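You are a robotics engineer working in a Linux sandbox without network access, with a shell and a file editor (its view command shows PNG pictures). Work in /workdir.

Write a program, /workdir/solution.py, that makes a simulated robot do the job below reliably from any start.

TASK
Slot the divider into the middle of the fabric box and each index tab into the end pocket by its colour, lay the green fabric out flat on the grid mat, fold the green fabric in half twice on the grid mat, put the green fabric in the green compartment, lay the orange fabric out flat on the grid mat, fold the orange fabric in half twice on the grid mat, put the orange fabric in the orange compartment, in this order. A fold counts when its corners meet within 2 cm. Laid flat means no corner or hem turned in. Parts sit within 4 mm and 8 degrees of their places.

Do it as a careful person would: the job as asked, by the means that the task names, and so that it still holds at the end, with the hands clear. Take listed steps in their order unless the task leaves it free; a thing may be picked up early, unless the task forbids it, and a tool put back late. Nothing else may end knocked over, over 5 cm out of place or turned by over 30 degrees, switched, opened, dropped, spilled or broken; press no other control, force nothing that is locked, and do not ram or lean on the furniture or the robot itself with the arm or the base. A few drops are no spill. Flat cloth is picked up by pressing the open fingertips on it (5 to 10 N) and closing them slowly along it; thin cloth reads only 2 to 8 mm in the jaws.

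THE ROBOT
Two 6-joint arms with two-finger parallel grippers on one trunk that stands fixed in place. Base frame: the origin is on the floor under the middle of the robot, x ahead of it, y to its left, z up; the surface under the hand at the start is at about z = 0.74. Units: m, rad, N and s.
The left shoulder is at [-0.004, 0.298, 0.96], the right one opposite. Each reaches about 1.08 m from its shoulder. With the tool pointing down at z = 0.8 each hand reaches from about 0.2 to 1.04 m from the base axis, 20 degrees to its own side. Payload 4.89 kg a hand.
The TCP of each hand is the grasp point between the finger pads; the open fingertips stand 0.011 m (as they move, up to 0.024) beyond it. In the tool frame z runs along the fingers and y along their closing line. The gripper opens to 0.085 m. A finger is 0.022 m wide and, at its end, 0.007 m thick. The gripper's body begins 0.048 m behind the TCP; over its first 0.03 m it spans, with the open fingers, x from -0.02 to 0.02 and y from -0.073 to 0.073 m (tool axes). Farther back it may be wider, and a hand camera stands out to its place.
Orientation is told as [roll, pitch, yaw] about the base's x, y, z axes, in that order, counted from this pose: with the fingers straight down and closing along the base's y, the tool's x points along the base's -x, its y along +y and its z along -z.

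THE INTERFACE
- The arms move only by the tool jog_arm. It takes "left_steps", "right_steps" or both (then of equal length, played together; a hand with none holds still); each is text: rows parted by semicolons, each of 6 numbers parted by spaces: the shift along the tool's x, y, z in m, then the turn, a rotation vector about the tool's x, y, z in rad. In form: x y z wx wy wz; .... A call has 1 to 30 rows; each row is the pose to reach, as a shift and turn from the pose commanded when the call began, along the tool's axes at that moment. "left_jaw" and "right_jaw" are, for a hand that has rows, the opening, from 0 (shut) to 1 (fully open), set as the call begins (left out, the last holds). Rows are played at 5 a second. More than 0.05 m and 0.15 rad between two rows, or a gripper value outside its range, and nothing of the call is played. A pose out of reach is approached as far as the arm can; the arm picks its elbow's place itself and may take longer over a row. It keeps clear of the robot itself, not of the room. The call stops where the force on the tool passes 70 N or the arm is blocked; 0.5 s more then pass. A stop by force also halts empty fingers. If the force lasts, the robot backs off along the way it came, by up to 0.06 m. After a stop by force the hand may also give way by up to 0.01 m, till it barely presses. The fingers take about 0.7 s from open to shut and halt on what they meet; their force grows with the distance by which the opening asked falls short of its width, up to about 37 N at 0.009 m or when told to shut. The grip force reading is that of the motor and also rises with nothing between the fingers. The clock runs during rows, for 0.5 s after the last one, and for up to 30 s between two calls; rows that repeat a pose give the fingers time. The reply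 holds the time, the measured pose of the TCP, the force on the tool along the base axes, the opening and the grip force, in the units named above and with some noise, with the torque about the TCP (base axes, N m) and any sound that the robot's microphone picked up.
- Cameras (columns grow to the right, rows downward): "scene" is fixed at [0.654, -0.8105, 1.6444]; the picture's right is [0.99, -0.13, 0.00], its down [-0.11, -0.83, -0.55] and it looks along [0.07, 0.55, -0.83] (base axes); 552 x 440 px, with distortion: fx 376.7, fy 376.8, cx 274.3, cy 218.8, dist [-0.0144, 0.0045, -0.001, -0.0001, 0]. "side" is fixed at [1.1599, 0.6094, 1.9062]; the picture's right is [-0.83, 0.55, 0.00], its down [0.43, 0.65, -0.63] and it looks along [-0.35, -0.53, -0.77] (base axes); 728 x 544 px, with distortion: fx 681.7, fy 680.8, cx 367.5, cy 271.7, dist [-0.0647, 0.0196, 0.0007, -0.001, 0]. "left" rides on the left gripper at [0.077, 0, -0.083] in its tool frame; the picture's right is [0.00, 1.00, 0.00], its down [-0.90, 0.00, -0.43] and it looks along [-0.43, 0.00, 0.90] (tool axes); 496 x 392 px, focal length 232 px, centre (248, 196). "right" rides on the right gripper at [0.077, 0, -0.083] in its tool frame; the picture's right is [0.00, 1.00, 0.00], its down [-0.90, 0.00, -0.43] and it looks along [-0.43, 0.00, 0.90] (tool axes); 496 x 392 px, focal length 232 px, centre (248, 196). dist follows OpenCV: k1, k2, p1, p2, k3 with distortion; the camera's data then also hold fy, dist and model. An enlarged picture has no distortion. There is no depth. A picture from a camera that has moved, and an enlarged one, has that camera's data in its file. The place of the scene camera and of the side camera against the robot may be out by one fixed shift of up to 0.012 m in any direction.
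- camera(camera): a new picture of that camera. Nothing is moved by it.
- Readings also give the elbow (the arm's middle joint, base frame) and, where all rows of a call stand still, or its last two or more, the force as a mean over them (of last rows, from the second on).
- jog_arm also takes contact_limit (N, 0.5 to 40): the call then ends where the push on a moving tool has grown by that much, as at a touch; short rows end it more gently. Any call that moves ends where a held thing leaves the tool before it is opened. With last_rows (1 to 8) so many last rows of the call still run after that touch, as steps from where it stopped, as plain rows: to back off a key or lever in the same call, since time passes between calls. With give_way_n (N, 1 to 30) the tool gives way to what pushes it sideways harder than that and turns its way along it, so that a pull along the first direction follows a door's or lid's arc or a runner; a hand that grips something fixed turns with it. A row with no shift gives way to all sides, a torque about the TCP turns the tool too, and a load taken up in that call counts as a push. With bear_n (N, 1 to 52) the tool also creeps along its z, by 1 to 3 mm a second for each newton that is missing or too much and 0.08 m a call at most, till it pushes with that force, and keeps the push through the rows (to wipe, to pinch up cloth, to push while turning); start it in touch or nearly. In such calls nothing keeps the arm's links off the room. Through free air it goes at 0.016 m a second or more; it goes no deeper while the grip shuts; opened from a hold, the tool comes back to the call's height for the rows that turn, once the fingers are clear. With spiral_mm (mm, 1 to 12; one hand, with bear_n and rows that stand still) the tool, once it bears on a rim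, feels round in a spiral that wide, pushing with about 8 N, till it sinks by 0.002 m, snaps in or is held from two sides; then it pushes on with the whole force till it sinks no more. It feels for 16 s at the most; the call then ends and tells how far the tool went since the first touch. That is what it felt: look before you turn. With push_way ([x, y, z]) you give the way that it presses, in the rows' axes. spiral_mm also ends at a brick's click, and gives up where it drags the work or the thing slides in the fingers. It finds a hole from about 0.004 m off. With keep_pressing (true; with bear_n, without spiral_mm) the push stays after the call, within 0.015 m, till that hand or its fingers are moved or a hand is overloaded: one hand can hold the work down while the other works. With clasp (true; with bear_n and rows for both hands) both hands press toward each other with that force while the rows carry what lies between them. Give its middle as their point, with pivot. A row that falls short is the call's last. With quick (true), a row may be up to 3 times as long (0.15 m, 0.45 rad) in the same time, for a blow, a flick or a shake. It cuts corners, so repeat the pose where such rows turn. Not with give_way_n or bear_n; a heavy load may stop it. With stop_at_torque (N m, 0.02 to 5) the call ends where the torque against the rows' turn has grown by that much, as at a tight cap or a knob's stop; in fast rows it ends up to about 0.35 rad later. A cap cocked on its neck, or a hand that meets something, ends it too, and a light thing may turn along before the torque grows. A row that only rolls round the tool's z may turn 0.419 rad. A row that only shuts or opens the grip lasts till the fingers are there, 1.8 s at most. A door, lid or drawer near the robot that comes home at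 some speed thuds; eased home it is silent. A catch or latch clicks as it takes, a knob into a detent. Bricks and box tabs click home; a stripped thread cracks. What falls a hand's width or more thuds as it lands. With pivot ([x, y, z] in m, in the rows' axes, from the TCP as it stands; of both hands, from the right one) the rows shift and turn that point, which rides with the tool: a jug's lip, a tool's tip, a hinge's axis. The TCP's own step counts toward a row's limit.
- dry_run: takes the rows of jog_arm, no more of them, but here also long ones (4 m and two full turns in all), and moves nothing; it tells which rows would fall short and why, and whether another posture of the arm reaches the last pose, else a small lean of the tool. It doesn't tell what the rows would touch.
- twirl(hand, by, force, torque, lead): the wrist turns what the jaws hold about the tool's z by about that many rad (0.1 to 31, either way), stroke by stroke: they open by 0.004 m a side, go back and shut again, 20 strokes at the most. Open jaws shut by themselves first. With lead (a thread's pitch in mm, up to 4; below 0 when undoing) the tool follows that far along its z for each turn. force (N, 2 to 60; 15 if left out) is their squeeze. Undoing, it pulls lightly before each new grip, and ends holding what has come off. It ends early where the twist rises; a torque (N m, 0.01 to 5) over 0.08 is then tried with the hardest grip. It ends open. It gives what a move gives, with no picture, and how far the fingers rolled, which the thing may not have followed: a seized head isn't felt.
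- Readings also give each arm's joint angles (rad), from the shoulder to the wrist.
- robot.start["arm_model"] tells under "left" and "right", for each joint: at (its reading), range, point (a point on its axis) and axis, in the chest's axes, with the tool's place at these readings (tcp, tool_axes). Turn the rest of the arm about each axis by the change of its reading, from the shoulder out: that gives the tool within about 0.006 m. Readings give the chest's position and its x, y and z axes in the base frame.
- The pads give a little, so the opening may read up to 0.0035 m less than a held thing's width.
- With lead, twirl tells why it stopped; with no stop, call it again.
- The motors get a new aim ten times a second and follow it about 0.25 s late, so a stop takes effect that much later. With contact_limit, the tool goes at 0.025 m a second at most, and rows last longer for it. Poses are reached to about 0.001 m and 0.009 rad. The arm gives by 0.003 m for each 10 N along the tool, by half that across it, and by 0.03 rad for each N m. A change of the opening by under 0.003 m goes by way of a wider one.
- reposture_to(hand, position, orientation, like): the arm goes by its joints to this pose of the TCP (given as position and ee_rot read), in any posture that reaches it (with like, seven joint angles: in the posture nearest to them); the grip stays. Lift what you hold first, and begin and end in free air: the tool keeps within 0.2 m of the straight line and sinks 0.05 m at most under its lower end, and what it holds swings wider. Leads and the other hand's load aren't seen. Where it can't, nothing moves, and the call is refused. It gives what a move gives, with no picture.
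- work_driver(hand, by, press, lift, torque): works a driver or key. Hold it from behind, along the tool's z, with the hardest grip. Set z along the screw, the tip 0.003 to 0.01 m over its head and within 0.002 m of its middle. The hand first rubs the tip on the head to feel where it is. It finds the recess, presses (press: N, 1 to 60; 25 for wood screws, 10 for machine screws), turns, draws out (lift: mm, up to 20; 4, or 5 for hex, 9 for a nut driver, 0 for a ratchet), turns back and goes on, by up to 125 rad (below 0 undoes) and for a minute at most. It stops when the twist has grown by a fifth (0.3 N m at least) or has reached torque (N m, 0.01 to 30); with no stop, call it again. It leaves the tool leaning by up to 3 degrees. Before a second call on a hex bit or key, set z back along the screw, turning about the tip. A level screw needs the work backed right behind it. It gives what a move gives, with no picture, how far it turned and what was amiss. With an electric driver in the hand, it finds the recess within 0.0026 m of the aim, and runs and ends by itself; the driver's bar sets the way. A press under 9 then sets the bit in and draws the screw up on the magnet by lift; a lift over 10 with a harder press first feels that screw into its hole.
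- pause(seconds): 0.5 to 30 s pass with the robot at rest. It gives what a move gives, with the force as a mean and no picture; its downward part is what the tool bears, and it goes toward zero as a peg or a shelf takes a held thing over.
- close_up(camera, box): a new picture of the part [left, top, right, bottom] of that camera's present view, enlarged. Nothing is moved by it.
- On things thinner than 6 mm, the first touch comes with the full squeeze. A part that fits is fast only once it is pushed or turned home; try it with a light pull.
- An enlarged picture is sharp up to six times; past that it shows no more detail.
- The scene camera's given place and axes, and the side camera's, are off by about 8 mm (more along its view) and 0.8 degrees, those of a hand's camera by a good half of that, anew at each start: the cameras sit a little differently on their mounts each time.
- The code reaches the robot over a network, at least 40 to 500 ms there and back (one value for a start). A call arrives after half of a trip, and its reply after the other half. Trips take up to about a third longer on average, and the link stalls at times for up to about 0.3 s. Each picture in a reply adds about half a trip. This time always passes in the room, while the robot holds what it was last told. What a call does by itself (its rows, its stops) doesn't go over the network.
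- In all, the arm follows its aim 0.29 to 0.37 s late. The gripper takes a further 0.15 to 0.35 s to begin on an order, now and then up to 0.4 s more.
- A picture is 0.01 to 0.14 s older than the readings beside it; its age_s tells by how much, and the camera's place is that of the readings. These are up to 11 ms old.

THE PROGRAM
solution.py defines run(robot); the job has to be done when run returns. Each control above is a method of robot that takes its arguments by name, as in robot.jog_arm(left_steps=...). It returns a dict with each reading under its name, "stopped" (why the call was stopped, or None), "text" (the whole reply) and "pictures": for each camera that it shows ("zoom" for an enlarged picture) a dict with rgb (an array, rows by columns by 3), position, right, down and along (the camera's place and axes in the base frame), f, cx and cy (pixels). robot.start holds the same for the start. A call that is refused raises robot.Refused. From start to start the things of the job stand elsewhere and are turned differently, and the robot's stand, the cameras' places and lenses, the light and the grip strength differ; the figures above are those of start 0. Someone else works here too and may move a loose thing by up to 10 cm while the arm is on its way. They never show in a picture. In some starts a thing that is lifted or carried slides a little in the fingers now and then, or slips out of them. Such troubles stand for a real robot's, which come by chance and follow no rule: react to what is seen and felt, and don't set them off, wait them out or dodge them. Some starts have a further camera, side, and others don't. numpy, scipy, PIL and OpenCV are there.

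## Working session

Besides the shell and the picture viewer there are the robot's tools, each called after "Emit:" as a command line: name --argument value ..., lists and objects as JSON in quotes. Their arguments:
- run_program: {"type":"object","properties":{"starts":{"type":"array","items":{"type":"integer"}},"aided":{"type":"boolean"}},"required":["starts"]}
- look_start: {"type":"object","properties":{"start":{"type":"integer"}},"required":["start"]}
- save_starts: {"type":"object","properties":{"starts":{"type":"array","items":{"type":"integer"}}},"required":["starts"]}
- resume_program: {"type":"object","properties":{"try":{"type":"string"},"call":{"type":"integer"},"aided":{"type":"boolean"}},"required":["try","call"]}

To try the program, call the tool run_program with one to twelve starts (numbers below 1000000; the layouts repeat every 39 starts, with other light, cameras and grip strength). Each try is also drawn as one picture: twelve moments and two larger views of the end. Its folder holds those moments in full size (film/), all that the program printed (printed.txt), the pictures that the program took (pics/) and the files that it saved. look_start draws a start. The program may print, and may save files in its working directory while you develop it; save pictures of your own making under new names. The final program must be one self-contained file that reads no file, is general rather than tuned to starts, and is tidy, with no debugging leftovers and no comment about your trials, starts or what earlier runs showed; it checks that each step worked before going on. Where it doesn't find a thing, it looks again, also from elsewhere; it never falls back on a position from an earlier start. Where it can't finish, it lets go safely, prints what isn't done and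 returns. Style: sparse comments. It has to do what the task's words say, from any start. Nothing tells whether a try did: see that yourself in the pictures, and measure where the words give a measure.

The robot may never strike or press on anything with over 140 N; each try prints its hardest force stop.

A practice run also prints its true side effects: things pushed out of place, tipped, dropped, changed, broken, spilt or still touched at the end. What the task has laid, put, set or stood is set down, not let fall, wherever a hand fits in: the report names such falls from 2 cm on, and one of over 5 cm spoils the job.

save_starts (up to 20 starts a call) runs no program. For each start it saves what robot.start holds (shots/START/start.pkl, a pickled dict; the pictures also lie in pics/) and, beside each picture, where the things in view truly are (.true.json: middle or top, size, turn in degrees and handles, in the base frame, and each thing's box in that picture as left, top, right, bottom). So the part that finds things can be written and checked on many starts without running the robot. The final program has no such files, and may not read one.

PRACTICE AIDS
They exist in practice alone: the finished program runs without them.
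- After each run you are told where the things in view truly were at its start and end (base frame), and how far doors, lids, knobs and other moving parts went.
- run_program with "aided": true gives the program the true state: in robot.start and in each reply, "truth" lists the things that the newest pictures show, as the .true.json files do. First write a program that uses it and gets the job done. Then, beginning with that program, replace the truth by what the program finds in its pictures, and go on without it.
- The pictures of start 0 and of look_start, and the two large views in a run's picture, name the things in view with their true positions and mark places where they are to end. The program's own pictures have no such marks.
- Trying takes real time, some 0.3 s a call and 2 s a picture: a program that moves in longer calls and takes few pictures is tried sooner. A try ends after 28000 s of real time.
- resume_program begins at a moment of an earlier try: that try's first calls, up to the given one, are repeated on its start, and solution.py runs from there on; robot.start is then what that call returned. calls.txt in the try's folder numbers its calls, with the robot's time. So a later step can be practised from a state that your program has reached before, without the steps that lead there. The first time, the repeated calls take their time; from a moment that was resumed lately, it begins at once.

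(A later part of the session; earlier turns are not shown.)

```bash
cd /workdir && ls -la . src tools runs && wc -l src/*.py body.py && cat src/00_core.py
```

```text
.:
total 80
drwxr-xr-x  9 agent agent  4096 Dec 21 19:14 .
drwxr-xr-x 22 root  root   4096 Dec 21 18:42 ..
-rw-r--r--  1 agent agent  3780 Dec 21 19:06 base.py
-rw-r--r--  1 agent agent  7652 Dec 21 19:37 body.py
drwxr-xr-x  2 agent agent  4096 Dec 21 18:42 pics
drwxr-xr-x 15 agent agent  4096 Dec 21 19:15 runs
drwxr-xr-x 42 agent agent  4096 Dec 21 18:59 shots
-rw-r--r--  1 agent agent 31090 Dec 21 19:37 solution.py
drwxr-xr-x  2 agent agent  4096 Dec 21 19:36 src
drwxr-xr-x  3 agent agent  4096 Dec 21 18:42 start0
drwxr-xr-x  2 agent agent  4096 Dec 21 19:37 tools
drwxr-xr-x  2 agent agent  4096 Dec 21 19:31 view

runs:
total 60
drwxr-xr-x 15 agent agent 4096 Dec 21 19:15 .
drwxr-xr-x  9 agent agent 4096 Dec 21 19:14 ..
drwxr-xr-x  4 agent agent 4096 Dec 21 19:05 003_start0
drwxr-xr-x  4 agent agent 4096 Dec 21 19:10 004_start0
drwxr-xr-x  4 agent agent 4096 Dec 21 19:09 004_start1
drwxr-xr-x  4 agent agent 4096 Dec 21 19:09 004_start2
drwxr-xr-x  4 agent agent 4096 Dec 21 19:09 004_start3
drwxr-xr-x  4 agent agent 4096 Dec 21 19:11 004_start4
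drwxr-xr-x  4 agent agent 4096 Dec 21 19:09 004_start5
drwxr-xr-x  4 agent agent 4096 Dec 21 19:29 005_start0
drwxr-xr-x  4 agent agent 4096 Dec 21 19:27 005_start1
drwxr-xr-x  4 agent agent 4096 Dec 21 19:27 005_start2
drwxr-xr-x  4 agent agent 4096 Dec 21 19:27 005_start3
drwxr-xr-x  4 agent agent 4096 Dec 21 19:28 005_start4
drwxr-xr-x  4 agent agent 4096 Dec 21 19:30 005_start5

src:
total 44
drwxr-xr-x 2 agent agent  4096 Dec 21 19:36 .
drwxr-xr-x 9 agent agent  4096 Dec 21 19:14 ..
-rw-r--r-- 1 agent agent  8263 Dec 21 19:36 00_core.py
-rw-r--r-- 1 agent agent 12910 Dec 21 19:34 10_vision.py
-rw-r--r-- 1 agent agent  1164 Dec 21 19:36 30_cloth.py
-rw-r--r-- 1 agent agent  1101 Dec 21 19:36 dev.py

tools:
total 40
drwxr-xr-x 2 agent agent 4096 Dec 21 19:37 .
drwxr-xr-x 9 agent agent 4096 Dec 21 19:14 ..
-rw-r--r-- 1 agent agent 1119 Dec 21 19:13 colstat.py
-rw-r--r-- 1 agent agent 2310 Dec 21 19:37 fake.py
-rw-r--r-- 1 agent agent  434 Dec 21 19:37 fakerun.py
-rw-r--r-- 1 agent agent 1345 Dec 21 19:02 kin.py
-rw-r--r-- 1 agent agent  753 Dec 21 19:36 lib.py
-rw-r--r-- 1 agent agent  865 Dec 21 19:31 logmont.py
-rw-r--r-- 1 agent agent  443 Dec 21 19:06 mont.py
-rw-r--r-- 1 agent agent 1266 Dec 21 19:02 reach.py
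  207 src/00_core.py
  274 src/10_vision.py
   29 src/30_cloth.py
   23 src/dev.py
  127 body.py
  660 total
"""Fits the divider and index tabs into the fabric box, then spreads, folds and stows both fabrics."""
import itertools

import cv2
import numpy as np
from scipy import ndimage
from scipy.optimize import least_squares
from scipy.spatial.transform import Rotation

HANDS = ('left', 'right')
UP = np.array([0.0, 0.0, 1.0])
TOOL_DOWN = np.diag([-1.0, 1.0, -1.0])
FULL_OPEN = 0.085


class Trouble(Exception):
    """A step that did not work."""


# ---------------------------------------------------------------- geometry

def unit(v):
    v = np.asarray(v, float)
    return v / max(np.linalg.norm(v), 1e-12)


def norm(v):
    return float(np.linalg.norm(v))


def turn(v):
    return Rotation.from_rotvec(v).as_matrix()


def rotvec(R):
    return Rotation.from_matrix(R).as_rotvec()


def heading(angle):
    return np.array([np.cos(angle), np.sin(angle), 0.0])


def bearing(v):
    return float(np.arctan2(v[1], v[0]))


def wrap(angle, period=2 * np.pi):
    return (angle + period / 2) % period - period / 2


def at_height(p, z):
    return np.array([p[0], p[1], z])


def level(v):
    return unit(at_height(v, 0.0))


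def tool_frame(fingers, closing):
    z = unit(fingers)
    y = unit(np.asarray(closing, float) - z * np.dot(closing, z))
    return np.column_stack([np.cross(y, z), y, z])


def leaning(closing, lean=0.0):
    """Fingers down and closing along a level line, leant about it away from the camera's side."""
    return tool_frame(-UP, closing) @ turn([0.0, -lean, 0.0])


def flipped(R):
    return R @ np.diag([-1.0, -1.0, 1.0])


def eased(n):
    s = np.arange(1, n + 1) / n
    return s * s * (3 - 2 * s)


class Arm:
    """Kinematics of one arm, from the model in the start's readings."""
    JOINTS = [0, 1, 3, 4, 5, 6]

    def __init__(self, model, chest, axes):
        axes = np.array(axes, float)
        self.at = np.array(model['at'])[self.JOINTS]
        self.limits = np.array(model['range'])[self.JOINTS]
        self.points = np.array(model['point'])[self.JOINTS] @ axes + chest
        self.axes = np.array([unit(a) for a in np.array(model['axis'])[self.JOINTS] @ axes])
        self.tcp = np.array(model['tcp']) @ axes + chest
        self.R = (np.array(model['tool_axes']) @ axes).T
        self.base = self.points[0]

    def forward(self, q):
        R, t, points, axes = np.eye(3), np.zeros(3), [], []
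        for point, axis, change in zip(self.points, self.axes, q - self.at):
            points.append(R @ point + t)
            axes.append(R @ axis)
            Q = cv2.Rodrigues(axes[-1] * change)[0]
            R, t = Q @ R, Q @ (t - points[-1]) + points[-1]
        return R @ self.tcp + t, R @ self.R, np.array(points), np.array(axes)

    def solve(self, p, R, spare=0.1):
        """Joint angles of the elbow-up posture for a pose, or None if a joint would be near its end."""
        q = self.at.copy()
        q[0] += self.axes[0][2] * wrap(bearing(p - self.base) - bearing(self.tcp - self.base))
        Q = self.forward(q)[1]
        q[5] += np.dot(self.forward(q)[3][5], Q[:, 2]) * np.arctan2(R[:, 1] @ -Q[:, 0], R[:, 1] @ Q[:, 1])
        for _ in range(40):
            x, Q, points, axes = self.forward(q)
            error = np.r_[p - x, 0.3 * cv2.Rodrigues(R @ Q.T)[0].ravel()]
            if norm(error) < 2e-4:
                q[5] = wrap(q[5])
                room = np.minimum(q - self.limits[:, 0], self.limits[:, 1] - q)
                return q if room.min() > spare and room[2] > 2 * spare else None
            J = np.vstack([np.cross(axes, x - points).T, 0.3 * axes.T])
            step = np.linalg.solve(J.T @ J + 1e-4 * np.eye(6), J.T @ error)
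            q = q + step * min(1.0, 0.4 / np.abs(step).max())
            q[:5] = np.clip(q[:5], self.limits[:5, 0], self.limits[:5, 1])
        return None

    def outward(self, p):
        return level(p - self.base)


# ---------------------------------------------------------------- motion

class Body:
    """The robot's readings and moves, in the base frame."""

    def __init__(self, robot):
        self.robot = robot
        self.now = start = robot.start
        self.arms = {h: Arm(start['arm_model'][h], start['chest position'], start['chest axes']) for h in HANDS}

    def pose(self, hand):
        R = Rotation.from_euler('xyz', self.now[hand + '_ee_rot']).as_matrix() @ TOOL_DOWN
        return np.array(self.now[hand + '_position']), R

    def joints(self, hand):
        return np.array(self.now[hand + '_joint angles'])[Arm.JOINTS]

    def width(self, hand):
        return self.now[hand + '_gripper_width']

    def force(self, hand):
        return np.array(self.now[hand + '_wrist_force'])

    def wait(self, seconds):
        self.now = self.robot.pause(seconds=seconds)

    def play(self, paths, jaws=None, **options):
        """Plays a list of poses for each hand; returns why it was stopped, if it was."""
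        length = max(len(path) for path in paths.values())
        for first in range(0, length, 30):
            for hand, path in paths.items():
                p0, R0 = self.pose(hand)
                part = [path[min(i, len(path) - 1)] for i in range(first, min(first + 30, length))]
                rows = [np.r_[R0.T @ (p - p0), rotvec(R0.T @ R)] for p, R in part]
                options[hand + '_steps'] = ';'.join(' '.join('%.5f' % v for v in row) for row in rows)
                if jaws and hand in jaws:
                    options[hand + '_jaw'] = float(np.clip(jaws[hand] / FULL_OPEN, 0, 1))
            self.now = self.robot.jog_arm(**options)
            if self.now['stopped']:
                return self.now['stopped']
        return None

    def leg(self, hand, start, goal):
        """A straight line between poses, as a function of 0..1; a large turn goes the wrist's way."""
        (p0, R0), (p, R), arm = start, goal, self.arms[hand]
        w = rotvec(R0.T @ R)
        first, last = (arm.solve(p0, R0, spare=-0.1), arm.solve(p, R)) if norm(w) > 0.5 else (None, None)
        if first is None or last is None:
            return lambda s: (p0 + s * (p - p0), R0 @ turn(s * w))
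        return lambda s: (p0 + s * (p - p0), arm.forward(first + s * (last - first))[1])

    def sweep(self, routes, speed=0.22, jaws=None, ease=False, **options):
        """Takes each hand through its list of poses, in step with the other."""
        legs, lengths = [], []
        here = {hand: self.pose(hand) for hand in routes}
        for i in range(max(len(route) for route in routes.values())):
            goals = {hand: route[min(i, len(route) - 1)] for hand, route in routes.items()}
            legs.append({hand: self.leg(hand, here[hand], goals[hand]) for hand in routes})
            here, rows = goals, 0.01
            for leg in legs[-1].values():
                poses = [leg(s) for s in np.linspace(0, 1, 7)]
                for (p, R), (q, Q) in zip(poses, poses[1:]):
                    rows = max(rows, 6 * norm(q - p) / (0.2 * speed), 6 * norm(rotvec(R.T @ Q)) / 0.135)
            lengths.append(rows if ease else np.ceil(rows))
        ends = np.r_[0, np.cumsum(lengths)]
        times = ends[-1] * eased(int(np.ceil(1.5 * ends[-1]))) if ease else np.arange(1, ends[-1] + 1)
        index = np.clip(np.searchsorted(ends, times) - 1, 0, len(legs) - 1)
        paths = {hand: [legs[i][hand]((t - ends[i]) / lengths[i]) for i, t in zip(index, times)] for hand in routes}
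        return self.play(paths, jaws, **options)

    def move(self, hand, p, R=None, speed=0.22, jaw=None, **options):
        goal = np.asarray(p, float), self.pose(hand)[1] if R is None else R
        return self.sweep({hand: [goal]}, speed, None if jaw is None else {hand: jaw}, **options)

    def stay(self, hands, rows=3, jaw=None, **options):
        jaws = None if jaw is None else {h: jaw for h in hands}
        return self.play({h: [self.pose(h)] * rows for h in hands}, jaws, **options)

    def nearest_flip(self, hand, p, R):
        """Of the two equal grips, the one in reach that needs the least turning of the wrist."""
        options = [(Q, self.arms[hand].solve(p, Q)) for Q in (R, flipped(R))]
        options = [(abs(q[5] - self.joints(hand)[5]) + abs(q[5]), i, Q) for i, (Q, q) in enumerate(options) if q is not None]
        return min(options)[2] if options else None
```

```bash
cd /workdir && cat src/10_vision.py
```

```text
# ---------------------------------------------------------------- pictures

class View:
    """A picture with its camera's place; R's columns are the picture's right, down and along."""

    def __init__(self, picture, white=None):
        self.rgb = picture['rgb']
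        self.p = np.array(picture['position'], float)
        self.R = Rotation.from_matrix(np.column_stack([picture[k] for k in ('right', 'down', 'along')])).as_matrix()
        self.f = np.array([picture['f'], picture.get('fy') or picture['f']], float)
        self.centre = np.array([picture['cx'], picture['cy']], float) - 0.5
        self.dist = np.zeros(5) if picture.get('dist') is None else np.array(picture['dist'], float)
        self.size = np.array(self.rgb.shape[1::-1])
        self.white = np.ones(3) if white is None else white

    def project(self, points):
        d = (np.asarray(points, float) - self.p) @ self.R
        xy = d[..., :2] / np.maximum(d[..., 2:], 1e-3)
        if self.dist.any():
            r2 = np.minimum((xy ** 2).sum(-1, keepdims=True), 1.5)
            xy = xy * (1 + self.dist[0] * r2 + self.dist[1] * r2 ** 2)
        return xy * self.f + self.centre

    def rays(self, pixels):
        xy = (np.asarray(pixels, float) - self.centre) / self.f
        r2 = (xy ** 2).sum(-1, keepdims=True)
        xy = xy / (1 + self.dist[0] * r2 + self.dist[1] * r2 ** 2)
        d = np.concatenate([xy, np.ones_like(r2)], -1) @ self.R.T
        return d / np.linalg.norm(d, axis=-1, keepdims=True)

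    def on_plane(self, pixels, z):
        d = self.rays(pixels)
        return self.p + d * (z - self.p[2]) / np.minimum(d[..., 2:], -1e-3)

    def inside(self, pixels, margin=0):
        return ((pixels >= margin) & (pixels <= self.size - 1 - margin)).all(-1)

    def scale(self, point):
        """Pixels per metre at a point."""
        return self.f[0] / max((point - self.p) @ self.R[:, 2], 0.02)

    def tones(self, blur=0.8):
        """Log ratios red/green and blue/green after white balance, and the brightness."""
        rgb = cv2.GaussianBlur(self.rgb.astype(np.float32), (0, 0), blur) / self.white.astype(np.float32)
        log = np.log(rgb + 4)
        return log[..., 0] - log[..., 1], log[..., 2] - log[..., 1], rgb.mean(-1)


def sample(image, pixels, order=1):
    return ndimage.map_coordinates(image, [pixels[..., 1], pixels[..., 0]], order=order, mode='nearest')


def disc(radius):
    return cv2.getStructuringElement(cv2.MORPH_ELLIPSE, (2 * max(int(round(radius)), 1) + 1,) * 2)


def morph(mask, operation, radius):
    return cv2.morphologyEx(mask.astype(np.uint8), operation, disc(radius)) > 0


def blobs(mask, least=1):
    """The connected patches of a mask, largest first."""
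    n, labels, stats, _ = cv2.connectedComponentsWithStats(mask.astype(np.uint8))
    order = 1 + np.argsort(-stats[1:, cv2.CC_STAT_AREA])
    return [labels == i for i in order[:12] if stats[i, cv2.CC_STAT_AREA] >= least]


def outline(mask):
    contours = cv2.findContours(mask.astype(np.uint8), cv2.RETR_EXTERNAL, cv2.CHAIN_APPROX_NONE)[0]
    return max(contours, key=len)[:, 0].astype(float)


class Chart:
    """A level map of part of the table, with its first axis along the columns."""

    def __init__(self, centre, half, step, angle=0.0):
        self.step, self.axes = step, np.array([heading(angle), heading(angle + np.pi / 2)])
        self.origin = centre - np.asarray(half) @ self.axes
        columns, rows = (int(2 * h / step) + 1 for h in half)
        self.points = self.place(np.stack(np.meshgrid(np.arange(columns), np.arange(rows)), -1))

    def place(self, cells):
        return self.origin + np.asarray(cells, float) * self.step @ self.axes

    def cell(self, points):
        return (points - self.origin) @ self.axes.T / self.step

    def draw(self, view, image):
        """The image as it lies on the map; zero where the view does not reach."""
        pixels = view.project(self.points).astype(np.float32)
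        return cv2.remap(image.astype(np.float32), pixels, None, cv2.INTER_LINEAR)


def find_edges(view, image, points, tangents, reach, signs=None):
    """Searches across projected edges for the steepest step; gives pixels, normals and steepness."""
    pixels = view.project(points)
    along = view.project(points + 1e-4 * tangents) - pixels
    along /= np.maximum(np.linalg.norm(along, axis=1, keepdims=True), 1e-9)
    normals = along[:, ::-1] * [1, -1]
    if signs is not None:
        normals *= np.sign(((view.project(points + 1e-4 * signs) - pixels) * normals).sum(1, keepdims=True) + 1e-12)
    offsets = np.arange(-np.ceil(reach) - 2, np.ceil(reach) + 2.1, 0.5)
    lines = pixels[:, None] + offsets[:, None] * normals[:, None]
    layers = image.reshape(image.shape[:2] + (-1,)).transpose(2, 0, 1)
    profile = np.array([sum(sample(layer, lines + k * along[:, None]) for k in (-2, 0, 2)) / 3 for layer in layers])
    slope = ndimage.gaussian_filter1d(profile, 2.0, axis=2, order=1, mode='nearest') * 2
    slope = np.linalg.norm(slope, axis=0) if signs is None else slope[0]
    best = 3 + (slope * (1 - 0.3 * (offsets / offsets[-1]) ** 2))[:, 3:-3].argmax(1)
    before, peak, after = (slope[np.arange(len(best)), best + k] for k in (-1, 0, 1))
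    shift = np.clip(0.5 * (before - after) / np.minimum(before - 2 * peak + after, -1e-9), -1, 1)
    found = pixels + (offsets[best] + 0.5 * shift)[:, None] * normals
    usable = view.inside(lines[:, 0], 2) & view.inside(lines[:, -1], 2) & (np.abs(shift) < 1)
    return found, normals, np.where(usable, peak, 0.0)


def rectangle(half_u, half_v, spacing):
    """Points round a rectangle, with the directions along and out of its sides."""
    points, tangents, normals = [], [], []
    for out, reach, span in (([1, 0, 0], half_u, half_v), ([0, 1, 0], half_v, half_u)):
        for out in (np.array(out, float), -np.array(out, float)):
            along = np.cross(UP, out)
            for s in np.arange(-span + spacing, span - spacing / 2, spacing):
                points.append(out * reach + along * s)
                tangents.append(along)
                normals.append(out)
    return np.array(points), np.array(tangents), np.array(normals)


class Frame:
    """Where a thing is and how it is turned."""

    def __init__(self, p, R):
        self.p, self.R = np.array(p, float), np.array(R, float)

    @classmethod
    def flat(cls, p, angle):
        return cls(p, turn(angle * UP))

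    def place(self, local):
        return self.p + np.asarray(local, float) @ self.R.T

    def local(self, points):
        return (np.asarray(points, float) - self.p) @ self.R

    def nudged(self, change):
        """Shifted and turned along its own axes."""
        return Frame(self.place(change[:3]), self.R @ turn(change[3:]))

    def holding(self, inner):
        return Frame(self.place(inner.p), self.R @ inner.R)

    def relative(self, other):
        return Frame(self.local(other.p), self.R.T @ other.R)

    def inverse(self):
        return Frame(-self.p @ self.R, self.R.T)


# ---------------------------------------------------------------- cameras and the mat

MAT = np.array([0.32, 0.35])
TABLE_GUESS = 0.74


def mat_blue(view):
    red, blue, bright = view.tones()
    return (blue - red > 0.25) & (blue > 0.08) & (bright > 35)


def spot_mat(views):
    """The grid mat's rough place, from the view that shows most of it."""
    chart = Chart(np.array([0.8, 0.0, TABLE_GUESS]), (0.55, 1.0), 0.004)
    best = (0.6, None)
    for view in views:
        for blob in blobs(morph(chart.draw(view, mat_blue(view)) > 0.5, cv2.MORPH_OPEN, 2), 2000):
            corners = chart.place(cv2.boxPoints(cv2.minAreaRect(outline(blob).astype(np.float32))))
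            sides = sorted([corners[1] - corners[0], corners[2] - corners[1]], key=norm)
            misfit = np.abs([norm(s) for s in sides] / MAT - 1).max()
            score = min(blob.sum() * chart.step ** 2 / MAT.prod(), 1) - 5 * misfit
            if score > best[0]:
                best = (score, Frame.flat(corners.mean(0), wrap(bearing(sides[0]), np.pi)))
    return best[1]


def table_white(view, mat):
    """A camera's colour cast, from the bare table just outside the mat."""
    pixels = view.project(mat.place(rectangle(*(MAT / 2 + 0.015), 0.005)[0]))
    pixels = pixels[view.inside(pixels, 2)].astype(int)
    rgb = cv2.blur(view.rgb, (3, 3))[pixels[:, 1], pixels[:, 0]] + 1.0
    tone = np.log(rgb / rgb[:, 1:2])
    pale = (np.abs(tone - [0.07, 0, -0.03]).max(1) < 0.25) & (rgb[:, 1] > 60) & (rgb.max(1) < 252)
    return np.exp(np.median(tone[pale], axis=0)) if pale.sum() > 10 else None


def calibrate(shots, mat):
    """Fits the mat's place and each hand camera's seat to the mat's edges in several views."""
    points, tangents, normals = rectangle(*(MAT / 2), 0.008)
    hands = sorted({hand for hand, _ in shots})
    given = [Frame(view.p, view.R) for _, view in shots]
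    spread = np.r_[[0.05, 0.05, 0.002], 0.2, np.tile([0.006] * 3 + [0.012] * 3, len(hands))]

    def seat(x):
        seats = {hand: x[4 + 6 * i:10 + 6 * i] for i, hand in enumerate(hands)}
        for (hand, view), frame in zip(shots, given):
            moved = frame.nudged(seats[hand])
            view.p, view.R = moved.p, moved.R
        return mat.nudged(np.r_[x[:3], 0, 0, x[3]]), seats

    def misses(x):
        placed = seat(x)[0].place(points)
        return [((view.project(placed[keep]) - found) * across).sum(1) for (_, view), (keep, found, across) in zip(shots, edges)]

    x = np.zeros(len(spread))
    tones = [(view.tones(), np.sqrt(view.rgb[..., 0].astype(np.float32))) for _, view in shots]
    for reach in (24, 12, 6, 3, 2):
        now, edges = seat(x)[0], []
        for (_, view), ((red, blue, bright), image) in zip(shots, tones):
            found, across, steep = find_edges(view, image, now.place(points), tangents @ now.R.T, reach, normals @ now.R.T)
            inner, outer = found - 6 * across, found + 5 * across
            keep = (steep > 0.1) & (sample(blue - red, inner) > 0.2) & (np.abs(sample(blue - red, outer)) < 0.15)
            edges.append((keep, found[keep], across[keep]))
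        x = least_squares(lambda x: np.r_[np.concatenate(misses(x)), 0.7 * x / spread], x, x_scale=spread,
                          loss='soft_l1', f_scale=reach / 5, max_nfev=12).x
    fits = {hand: np.concatenate([m for m, (h, _) in zip(misses(x), shots) if h == hand]) for hand in hands}
    if any(len(m) < 150 or np.median(np.abs(m)) > 0.8 for m in fits.values()):
        raise Trouble('the hand cameras do not agree on the mat')
    return seat(x)


class Eyes:
    """Takes pictures and corrects them for colour cast and for the hand cameras' seats."""

    def __init__(self, body):
        self.body = body
        self.first = {name: View(picture) for name, picture in body.now['pictures'].items()}
        self.fixed = [name for name in self.first if name not in HANDS]
        self.white = {}
        self.seats = {hand: np.zeros(6) for hand in HANDS}
        self.mounts = {hand: Frame(*body.pose(hand)).relative(self.first[hand]) for hand in HANDS}

    def expected(self, camera, pose=None):
        """The view as the camera would give it, for aiming."""
        view = View.__new__(View)
        view.__dict__.update(self.first[camera].__dict__)
        if camera in HANDS:
            frame = Frame(*(pose or self.body.pose(camera))).holding(self.mounts[camera]).nudged(self.seats[camera])
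            view.p, view.R = frame.p, frame.R
        return view

    def look(self, camera, points=None, margin=0.02):
        """A new picture, enlarged to what lies round the given points."""
        view = self.expected(camera)
        box = None
        if points is not None:
            pixels, pad = view.project(points), margin * view.scale(np.mean(points, axis=0))
            low, high = pixels.min(0) - pad, pixels.max(0) + pad
            size = np.minimum(np.maximum(high - low, view.size / 6), view.size)
            corner = np.clip((low + high - size) / 2, 0, view.size - size)
            box = [int(v) for v in np.r_[corner, corner + size]] if (size < 0.9 * view.size).all() else None
        robot = self.body.robot
        reply = robot.camera(camera=camera) if box is None else robot.close_up(camera=camera, box=box)
        view = View(next(iter(reply['pictures'].values())), self.white.get(camera))
        if camera in HANDS:
            view.tool = Frame(view.p, view.R).holding(self.mounts[camera].inverse())
            frame = Frame(view.p, view.R).nudged(self.seats[camera])
            view.p, view.R = frame.p, frame.R
        return view

    def aimed(self, hand, target, direction, distance, closing):
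        """The tool's pose at which its camera sees a target from a distance, clear of the fingers."""
        R = tool_frame(direction, closing) @ turn([0.0, 0.2, 0.0])
        return target - unit(direction) * distance - R @ self.mounts[hand].p, R
```

```bash
cd /workdir && cat src/30_cloth.py src/dev.py body.py && cat tools/lib.py tools/logmont.py tools/fake.py tools/fakerun.py
```

```text
# ---------------------------------------------------------------- fabrics

FINGERTIP = 0.0245


def dyed(view, colour):
    red, blue, bright = view.tones()
    if colour == 'green':
        return (red < -0.13) & (blue < -0.06) & (bright > 12)
    return (red > 0.22) & (blue < -0.08) & (blue > -1.55 * red) & (bright > 12)


def cloth_mask(view, colour, near, allowed=True):
    """The fabric's pixels: its dyed squares or stripes, and the pale threads among them."""
    mm = view.scale(near) / 1000
    core = morph(dyed(view, colour) & allowed, cv2.MORPH_OPEN, 0.6 * mm)
    fringe = morph(core, cv2.MORPH_DILATE, 5.5 * mm)
    bluish = view.tones()[1] > 0.11
    around = [cv2.GaussianBlur((m & ~fringe).astype(np.float32), (0, 0), 4 * mm) for m in (bluish, ~bluish)]
    mask = morph(core, cv2.MORPH_CLOSE, 6 * mm) | (fringe & (around[0] > 4 * around[1]))
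    return morph(mask & ~bluish, cv2.MORPH_CLOSE, 1.2 * mm)


def fingertip_pose(point, closing, lean=0.0):
    """The tool's pose that puts the lowest edge of the fingertips at a point."""
    R = leaning(closing, lean)
    return point - R @ [0.009 * np.clip(lean / 0.2, -1, 1), 0, FINGERTIP], R


import os, pickle, time, sys, traceback
START=int(os.getcwd().split('start')[-1].split('_')[0]) if 'start' in os.getcwd() else 0
np.set_printoptions(precision=4,suppress=True,linewidth=200)
LOG=[]; T0=time.time(); BODY=[]
def note(*a):
    with open('notes.txt','a') as f: print('[%d %.0f %.0f]'%(BODY[0].robot._n if BODY else 0,BODY[0].now['time'] if BODY else 0,time.time()-T0),*a,file=f)
_look=Eyes.look
def look(self,camera,points=None,margin=0.02,tag=''):
    v=_look(self,camera,points,margin)
    d=dict(v.__dict__)
    if 'tool' in d: d['tool']=(v.tool.p,v.tool.R)
    LOG.append(dict(tag=tag or sys._getframe(1).f_code.co_name,cam=camera,view=d,pic=dict(rgb=v.rgb),read={k:x for k,x in self.body.now.items() if k not in('pictures','text')}))
    v.index=len(LOG)-1
    return v
Eyes.look=look
def savelog(): pickle.dump(LOG,open('log.pkl','wb'))
def thing(tr,name):
    for t in tr or []:
        if t['name']==name: return t
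def show(b,h,tag=''):
    r=b.now; note(tag,h,r[h+'_position'],r[h+'_ee_rot'],'F',r[h+'_wrist_force'],'w',r[h+'_gripper_width'],r[h+'_gripper_force'],r['stopped'])
def park_pose(b,h):
    base=b.arms[h].base
    return np.array([0.50,0.12 if h=='left' else -0.50,1.05]),TOOL_DOWN
def setup(robot):
    b=Body(robot); BODY.append(b); e=Eyes(b)
    mat=spot_mat(list(e.first.values()))
    shots=[]
    for h in HANDS:
        other=HANDS[h=='left']; out=b.arms[h].outward(mat.p); side=np.cross(UP,out)
        plan=[(35,0,0,.40),(38,-22,-75,.33),(25,15,70,.36),(55,0,0,.34)] if h=='left' else [(5,0,0,.42),(15,60,-80,.33),(25,0,170,.34),(15,-70,80,.36)]
        for k,(tilt,az,roll,dist) in enumerate(plan):
            d=-UP*np.cos(np.radians(tilt))+turn(UP*np.radians(az))@out*np.sin(np.radians(tilt))
            p,R=e.aimed(h,mat.p,d,dist,turn(UP*np.radians(roll))@side)
            if b.arms[h].solve(p,R) is None: note('unreachable',h,k); continue
            b.sweep({h:[(p,R)],other:[park_pose(b,other)]} if k==0 else {h:[(p,R)]}); b.wait(0.5)
            v=e.look(h,tag='cal')
            if k==0:
                mat=spot_mat([v]) or mat; v.white=e.white[h]=table_white(v,mat)
            shots.append((h,v))
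    t=time.process_time()
    mat,seats=calibrate(shots,mat); e.seats=seats
    note('mat',mat.p,np.degrees(bearing(mat.R[:,0])),seats,time.process_time()-t)
    for c in e.fixed: e.white[c]=table_white(e.first[c],mat)
    return b,e,mat
def grip_pose(b,h,point,d,prefer=None,lean0=0):
    opts=[]
    for lean in np.radians([0,10,20,30,40]):
        for dev in np.radians([0,15,-15,30,-30]):
            for sg in (1,-1):
                c=turn(UP*dev)@d*sg
                if prefer is not None and c@prefer<0: continue
                R=leaning(c); s=1 if -R[:,0]@b.arms[h].outward(point)>0 else -1
                opts.append((lean+1.5*abs(dev)+(0.05 if s<0 else 0),c,lean*s))
    for _,c,lean in sorted(opts,key=lambda o:o[0]):
        p,R=fingertip_pose(point,c,lean)
        if b.arms[h].solve(p,R) is not None and b.arms[h].solve(p+0.05*UP,R) is not None: return p,R
    raise Trouble('reach %s %s'%(h,point))
def up(pose,dz): return pose[0]+dz*UP,pose[1]
def pinch(b,poses,op=0.036,f=7):
    hs=list(poses)
    b.sweep({h:[up(poses[h],0.07)] for h in hs},jaws={h:op for h in hs})
    b.sweep({h:[up(poses[h],0.006)] for h in hs},speed=0.12)
    for h in hs:
        pw=b.pose(h)[1].T@-UP
        b.stay([h],4,bear_n=f,push_way=list(map(float,pw))); show(b,h,'bear')
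        b.stay([h],5,jaw=0,bear_n=f,push_way=list(map(float,pw))); show(b,h,'pinched')
    b.sweep({h:[up(b.pose(h),0.03)] for h in hs},speed=0.1)
    for h in hs: show(b,h,'up')
    if not all(b.width(h)>0.0007 for h in hs): raise Trouble('missed')
def tip(b,h): p,R=b.pose(h); return p+R[:,2]*FINGERTIP
def lying(e,v,col,mat):
    ch=Chart(mat.p+0.002*UP,(0.24,0.26),0.001,bearing(mat.R[:,0]))
    m=ch.draw(v,cloth_mask(v,col,mat.p))>0.5
    m&=mat.local(ch.points)[...,1]<0.19
    m=blobs(m)[0]
    return ch,m,ch.place(outline(m))
def inward(C,k,r=0.035):
    n=np.linalg.norm(C-C[k],axis=1)<r
    w=C[n]-C[k]; w=w[np.linalg.norm(w,axis=1)>r*0.4]; w/=np.linalg.norm(w,axis=1)[:,None]
    return level(w.mean(0))
def survey(b,e,mat,tag,extra={}):
    h='right'; out=b.arms[h].outward(mat.p)
    b.sweep({h:[e.aimed(h,mat.p,-UP+0.1*out,0.42,mat.R[:,1])],**extra},jaws={h:0.085})
    return e.look(h,mat.place([[x,y,0] for x in(-.17,.17) for y in(-.18,.18)]),0.0,tag=tag)
def fixed(e,mat,tag):
    for c in e.fixed: e.look(c,mat.place([[x,y,z] for x in(-.17,.17) for y in(-.18,.18) for z in (0,.3)]),0.0,tag=tag)
def chain(robot):
    b,e,mat=setup(robot); U,V=mat.R[:,0],mat.R[:,1]; L,Rr='left','right'
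    col=['green','orange'][START%2]; air=(START//2)%2; roll=[0,0,0,0,25,25,25,25][START%8]
    c,d=(np.array([.594,-.375,.74]),unit([.1,-1,0])) if col=='green' else (np.array([.727,-.656,.74]),unit([.5,.85,0]))
    pinch(b,{Rr:grip_pose(b,Rr,c+d*0.014,d)})
    R=b.pose(Rr)[1]
    if air:
        H=mat.place([-0.06,-0.04,0.56]); out=b.arms[L].outward(H); side=np.cross(UP,out)
        Rl=tool_frame(out,side)
        b.sweep({Rr:[(at_height(tip(b,Rr),1.1),R),(H,TOOL_DOWN@turn([0,0,0.8]))],L:[(at_height(H-out*0.30,1.08),Rl)]},ease=True)
        g=np.stack(np.meshgrid(np.arange(-.12,.12,.004),np.arange(-.12,.12,.004),np.arange(.15,.40,.004)),-1).reshape(-1,3)
        for a in (0.8,0,-0.8):
            if a!=0.8: b.move(Rr,H,TOOL_DOWN@turn([0,0,a]),ease=True)
            b.wait(0.5); F=Frame(*b.pose(Rr))
            v=e.look(L,F.place([[0,0,0.02],[0,0,.38]]),0.1,tag='hang')
            m=morph(blobs(cloth_mask(v,col,F.place([0,0,.2])))[0],cv2.MORPH_DILATE,3)
            g=g[sample(m.astype(np.uint8),v.project(F.place(g)),0)>0]
        low=g[:,2].max(); C=F.place(g[np.abs(g[:,2]-(low-0.018))<0.005].mean(0)); note('lowest',low,C)
        Rl=tool_frame(out,side); P=C-out*(FINGERTIP-0.016)
        b.sweep({L:[(P-out*0.08,Rl),(P,Rl)]},jaws={L:0.07},speed=0.15); e.look(L,tag='atgrab')
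        b.stay([L],5,jaw=0); show(b,L,'air'); e.look(L,tag='atgrab')
        if b.width(L)<0.0007: raise Trouble('air miss')
        D=low-FINGERTIP-0.02
        cl=U*np.sign(U@side)
        b.sweep({L:[(mat.place([-0.04,0.10,0.32]),tool_frame(-V-UP,cl)),fingertip_pose(mat.place([0.0,D/2,0.26]),cl,0.3)],Rr:[(mat.place([-0.03,-0.08,0.48]),b.pose(Rr)[1]),fingertip_pose(mat.place([0.0,-D/2,0.26]),V)]},speed=0.15)
    else:
        cl=V
        out=b.arms[L].outward(mat.p)
        b.sweep({Rr:[(at_height(tip(b,Rr),1.1),R),fingertip_pose(mat.place([-0.03,0.15,0.35]),cl)]},ease=True)
        b.sweep({Rr:[fingertip_pose(mat.place([-0.03,0.07,0.33]),cl),fingertip_pose(mat.place([-0.03,-0.20,0.13]),cl)]},speed=0.12)
        b.move(L,*e.aimed(L,mat.place([-0.03,0.03,0]),-UP+0.4*out,0.26,np.cross(UP,out)))
        v=e.look(L,tag='trail'); ch,m,C=lying(e,v,col,mat); k=np.argmax(C@V); d=inward(C,k); note('tip',mat.local(C[k]),d)
        pose=grip_pose(b,L,at_height(C[k]+d*0.013,mat.p[2]),d)
        pinch(b,{L:pose}); D=0.29
        cl=V*np.sign(V@pose[1][:,1])
        b.sweep({L:[fingertip_pose(mat.place([0,D/2,0.26]),cl,0.2*np.sign(cl@V))],Rr:[fingertip_pose(mat.place([0,-D/2,0.26]),V)]},speed=0.15)
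    show(b,L,'diag'); show(b,Rr,'diag'); fixed(e,mat,'diag')
    RL,RR=b.pose(L)[1],b.pose(Rr)[1]
    def hold(u,z,R,v,r=0):
        R=turn(-V*np.radians(r))@R
        return mat.place([u,v,z])-R[:,2]*FINGERTIP,R
    b.sweep({L:[hold(0.12,0.23,RL,D/2,10)],Rr:[hold(0.12,0.23,RR,-D/2,10)]},ease=True)
    b.sweep({h:[hold(0.07,0.18,Q,v,10),hold(-0.10,0.04,Q,v,roll),hold(-0.14,0.015,Q,v,roll)] for h,Q,v in((L,RL,D/2),(Rr,RR,-D/2))},speed=0.12)
    show(b,L,'tri'); show(b,Rr,'tri')
    b.stay([Rr],2,jaw=0.04); b.sweep({Rr:[up(b.pose(Rr),0.08)]})
    v=survey(b,e,mat,'triangle'); ch,m,C=lying(e,v,col,mat); k=np.argmax(C@U); d=inward(C,k); note('apex',mat.local(C[k]),d,m.sum()/1e6)
    pose=grip_pose(b,Rr,at_height(C[k]+d*0.013,mat.p[2]),d)
    pinch(b,{Rr:pose})
    W=0.105
    cR=unit(U-V); cR*=np.sign((turn(-UP*np.pi/4)@pose[1][:,1])@cR); cL=unit(U+V)
    def both(u,z,w=W): return {L:grip_pose(b,L,mat.place([u,w,z]),cL,cL),Rr:grip_pose(b,Rr,mat.place([u,-w,z]),cR,cR)}
    keys=[both(-0.08,0.30),both(-0.17,0.28)]
    b.sweep({h:[k[h] for k in keys] for h in HANDS},speed=0.18,ease=True); show(b,L,'sheet'); show(b,Rr,'sheet'); fixed(e,mat,'sheet')
    keys=[both(-0.12,0.24),both(0.07,0.05),both(0.11,0.008)]
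    b.sweep({h:[k[h] for k in keys] for h in HANDS},speed=0.12)
    b.stay(HANDS,2,jaw=0.03); b.sweep({h:[up(b.pose(h),0.08)] for h in HANDS})
    v=survey(b,e,mat,'flat',{L:[park_pose(b,L)]}); ch,m,C=lying(e,v,col,mat); note('flat',m.sum()/1e6,cv2.minAreaRect(outline(m).astype(np.float32)))
def run(robot):
    try: chain(robot)
    except Exception: note(traceback.format_exc())
    savelog()
import glob,sys,pickle,os
sys.path.insert(0,'/workdir/tools')
from logmont import mont
for f in sorted(glob.glob('/workdir/src/[0-9]*.py')): exec(compile(open(f).read(),f,'exec'))
np.set_printoptions(precision=4,suppress=True,linewidth=200)
def start(s): return pickle.load(open(f'/workdir/shots/{s}/start.pkl','rb'))
def log(r): return pickle.load(open(glob.glob(f'/workdir/runs/{r}')[0]+'/log.pkl','rb'))
def asview(e):
    v=View.__new__(View); v.__dict__.update(e['view'])
    if 'tool' in e['view']: v.tool=Frame(*e['view']['tool'])
    return v
def draw_mask(v,m,c=(255,255,0)):
    im=v.rgb.copy() if isinstance(v,View) else v
    cv2.drawContours(im,cv2.findContours(m.astype(np.uint8),cv2.RETR_LIST,cv2.CHAIN_APPROX_NONE)[0],-1,c,1); return im
import sys,pickle,numpy as np
from PIL import Image, ImageDraw
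def mont(ims,cols,w,h,out,labels=None):
    W=Image.new('RGB',(w*cols,h*((len(ims)+cols-1)//cols)))
    for k,i in enumerate(ims):
        i=Image.fromarray(i); s=min(w/i.size[0],h/i.size[1]); i=i.resize((int(i.size[0]*s),int(i.size[1]*s)),Image.LANCZOS)
        if labels: ImageDraw.Draw(i).text((2,2),str(labels[k]),fill=(255,255,0))
        W.paste(i,(w*(k%cols),h*(k//cols)))
    W.save(out)
if __name__=='__main__':
    out,cols,w,h,tags=sys.argv[1],int(sys.argv[2]),int(sys.argv[3]),int(sys.argv[4]),sys.argv[5].split(',')
    ims=[];L=[]
    for r in sys.argv[6:]:
        for k,e in enumerate(pickle.load(open(r+'/log.pkl','rb'))):
            if tags==['all'] or e['tag'] in tags: ims.append(e['pic']['rgb']);L.append('%s %d %s'%(r.split('start')[-1],k,e['tag']))
    mont(ims,cols,w,h,out,L)
"""Kinematics-only stand-in, to catch plain coding errors before a real try."""
from lib import *
class Fake:
    class Refused(Exception): pass
    def __init__(s,n=0):
        s.start=start(n); s.r=dict(s.start); s._n=0; s.b=Body(s); s.mount=Eyes(s.b).mounts
    def jog_arm(s,**k):
        s._n+=1; s.r=dict(s.r); n=0
        for h in HANDS:
            if h+'_steps' not in k: continue
            rows=np.array([r.split() for r in k[h+'_steps'].split(';')],float); n=len(rows); assert n<=30
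            s.b.now=s.r; p,R=s.b.pose(h); last=(p,R); lq=s.b.joints(h)
            for r in rows:
                P,Q=p+R@r[:3],R@turn(r[3:]); m=3 if k.get('quick') else 1
                assert norm(P-last[0])<=.05*m and norm(rotvec(last[1].T@Q))<=.15*m,(h,'step',norm(P-last[0]),norm(rotvec(last[1].T@Q)))
                q=s.b.arms[h].solve(P,Q,spare=0.0)
                if q is None: print('  UNREACHABLE',s._n,h,P)
                else:
                    if np.abs(q-lq).max()>.8: print('  JUMP',s._n,h,lq,q)
                    lq=q; pts=s.b.arms[h].forward(q)[2]
                    if pts[3:,2].min()<.87: print('  LOW WRIST',s._n,h,pts[3:].round(2).tolist())
                last=(P,Q)
            s.r[h+'_position']=list(P); s.r[h+'_ee_rot']=list(Rotation.from_matrix(Q@TOOL_DOWN).as_euler('xyz')); s.r[h+'_joint angles']=list(np.insert(lq,2,0))
            if h+'_jaw' in k: s.r[h+'_gripper_width']=max(k[h+'_jaw']*.085,.002)
        s.r['time']+=n/5+.8; return s.r
    def pause(s,seconds): s._n+=1; s.r['time']+=seconds+.5; return s.r
    def camera(s,camera): return s.close_up(camera,None)
    def close_up(s,camera,box):
        s._n+=1; pic=dict(s.start['pictures'][camera]); s.b.now=s.r
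        if camera in HANDS:
            F=Frame(*s.b.pose(camera)).holding(s.mount[camera]); pic.update(position=F.p,right=F.R[:,0],down=F.R[:,1],along=F.R[:,2])
        v=View(pic); px=np.stack(np.meshgrid(np.arange(v.size[0]),np.arange(v.size[1])),-1); M=Frame.flat([.725,-.226,.74],np.radians(-9))
        l=M.local(v.on_plane(px,.74)); im=np.full(pic['rgb'].shape,150,np.uint8)
        im[(np.abs(l[...,0])<.16)&(np.abs(l[...,1])<.175)]=(70,105,150)
        im[np.abs(l[...,0]+.03)+np.abs(l[...,1])<.08]=(70,120,70) if s.green else (170,95,55)
        pic['rgb']=im; return dict(pictures={camera:pic})
import sys,os; sys.path.insert(0,'/workdir/tools')
from fake import *
os.makedirs('/tmp/fk',exist_ok=True); os.chdir('/tmp/fk')
for n in map(int,sys.argv[1:]):
    if os.path.exists('notes.txt'): os.remove('notes.txt')
    G={}; exec(compile(open('/workdir/solution.py').read(),'sol','exec'),G); G['START']=n
    f=Fake(n); f.green=n%2==0; G['run'](f); print(os.popen("grep -v -E 'bear|pinched| up ' notes.txt | cut -c1-220").read())
```

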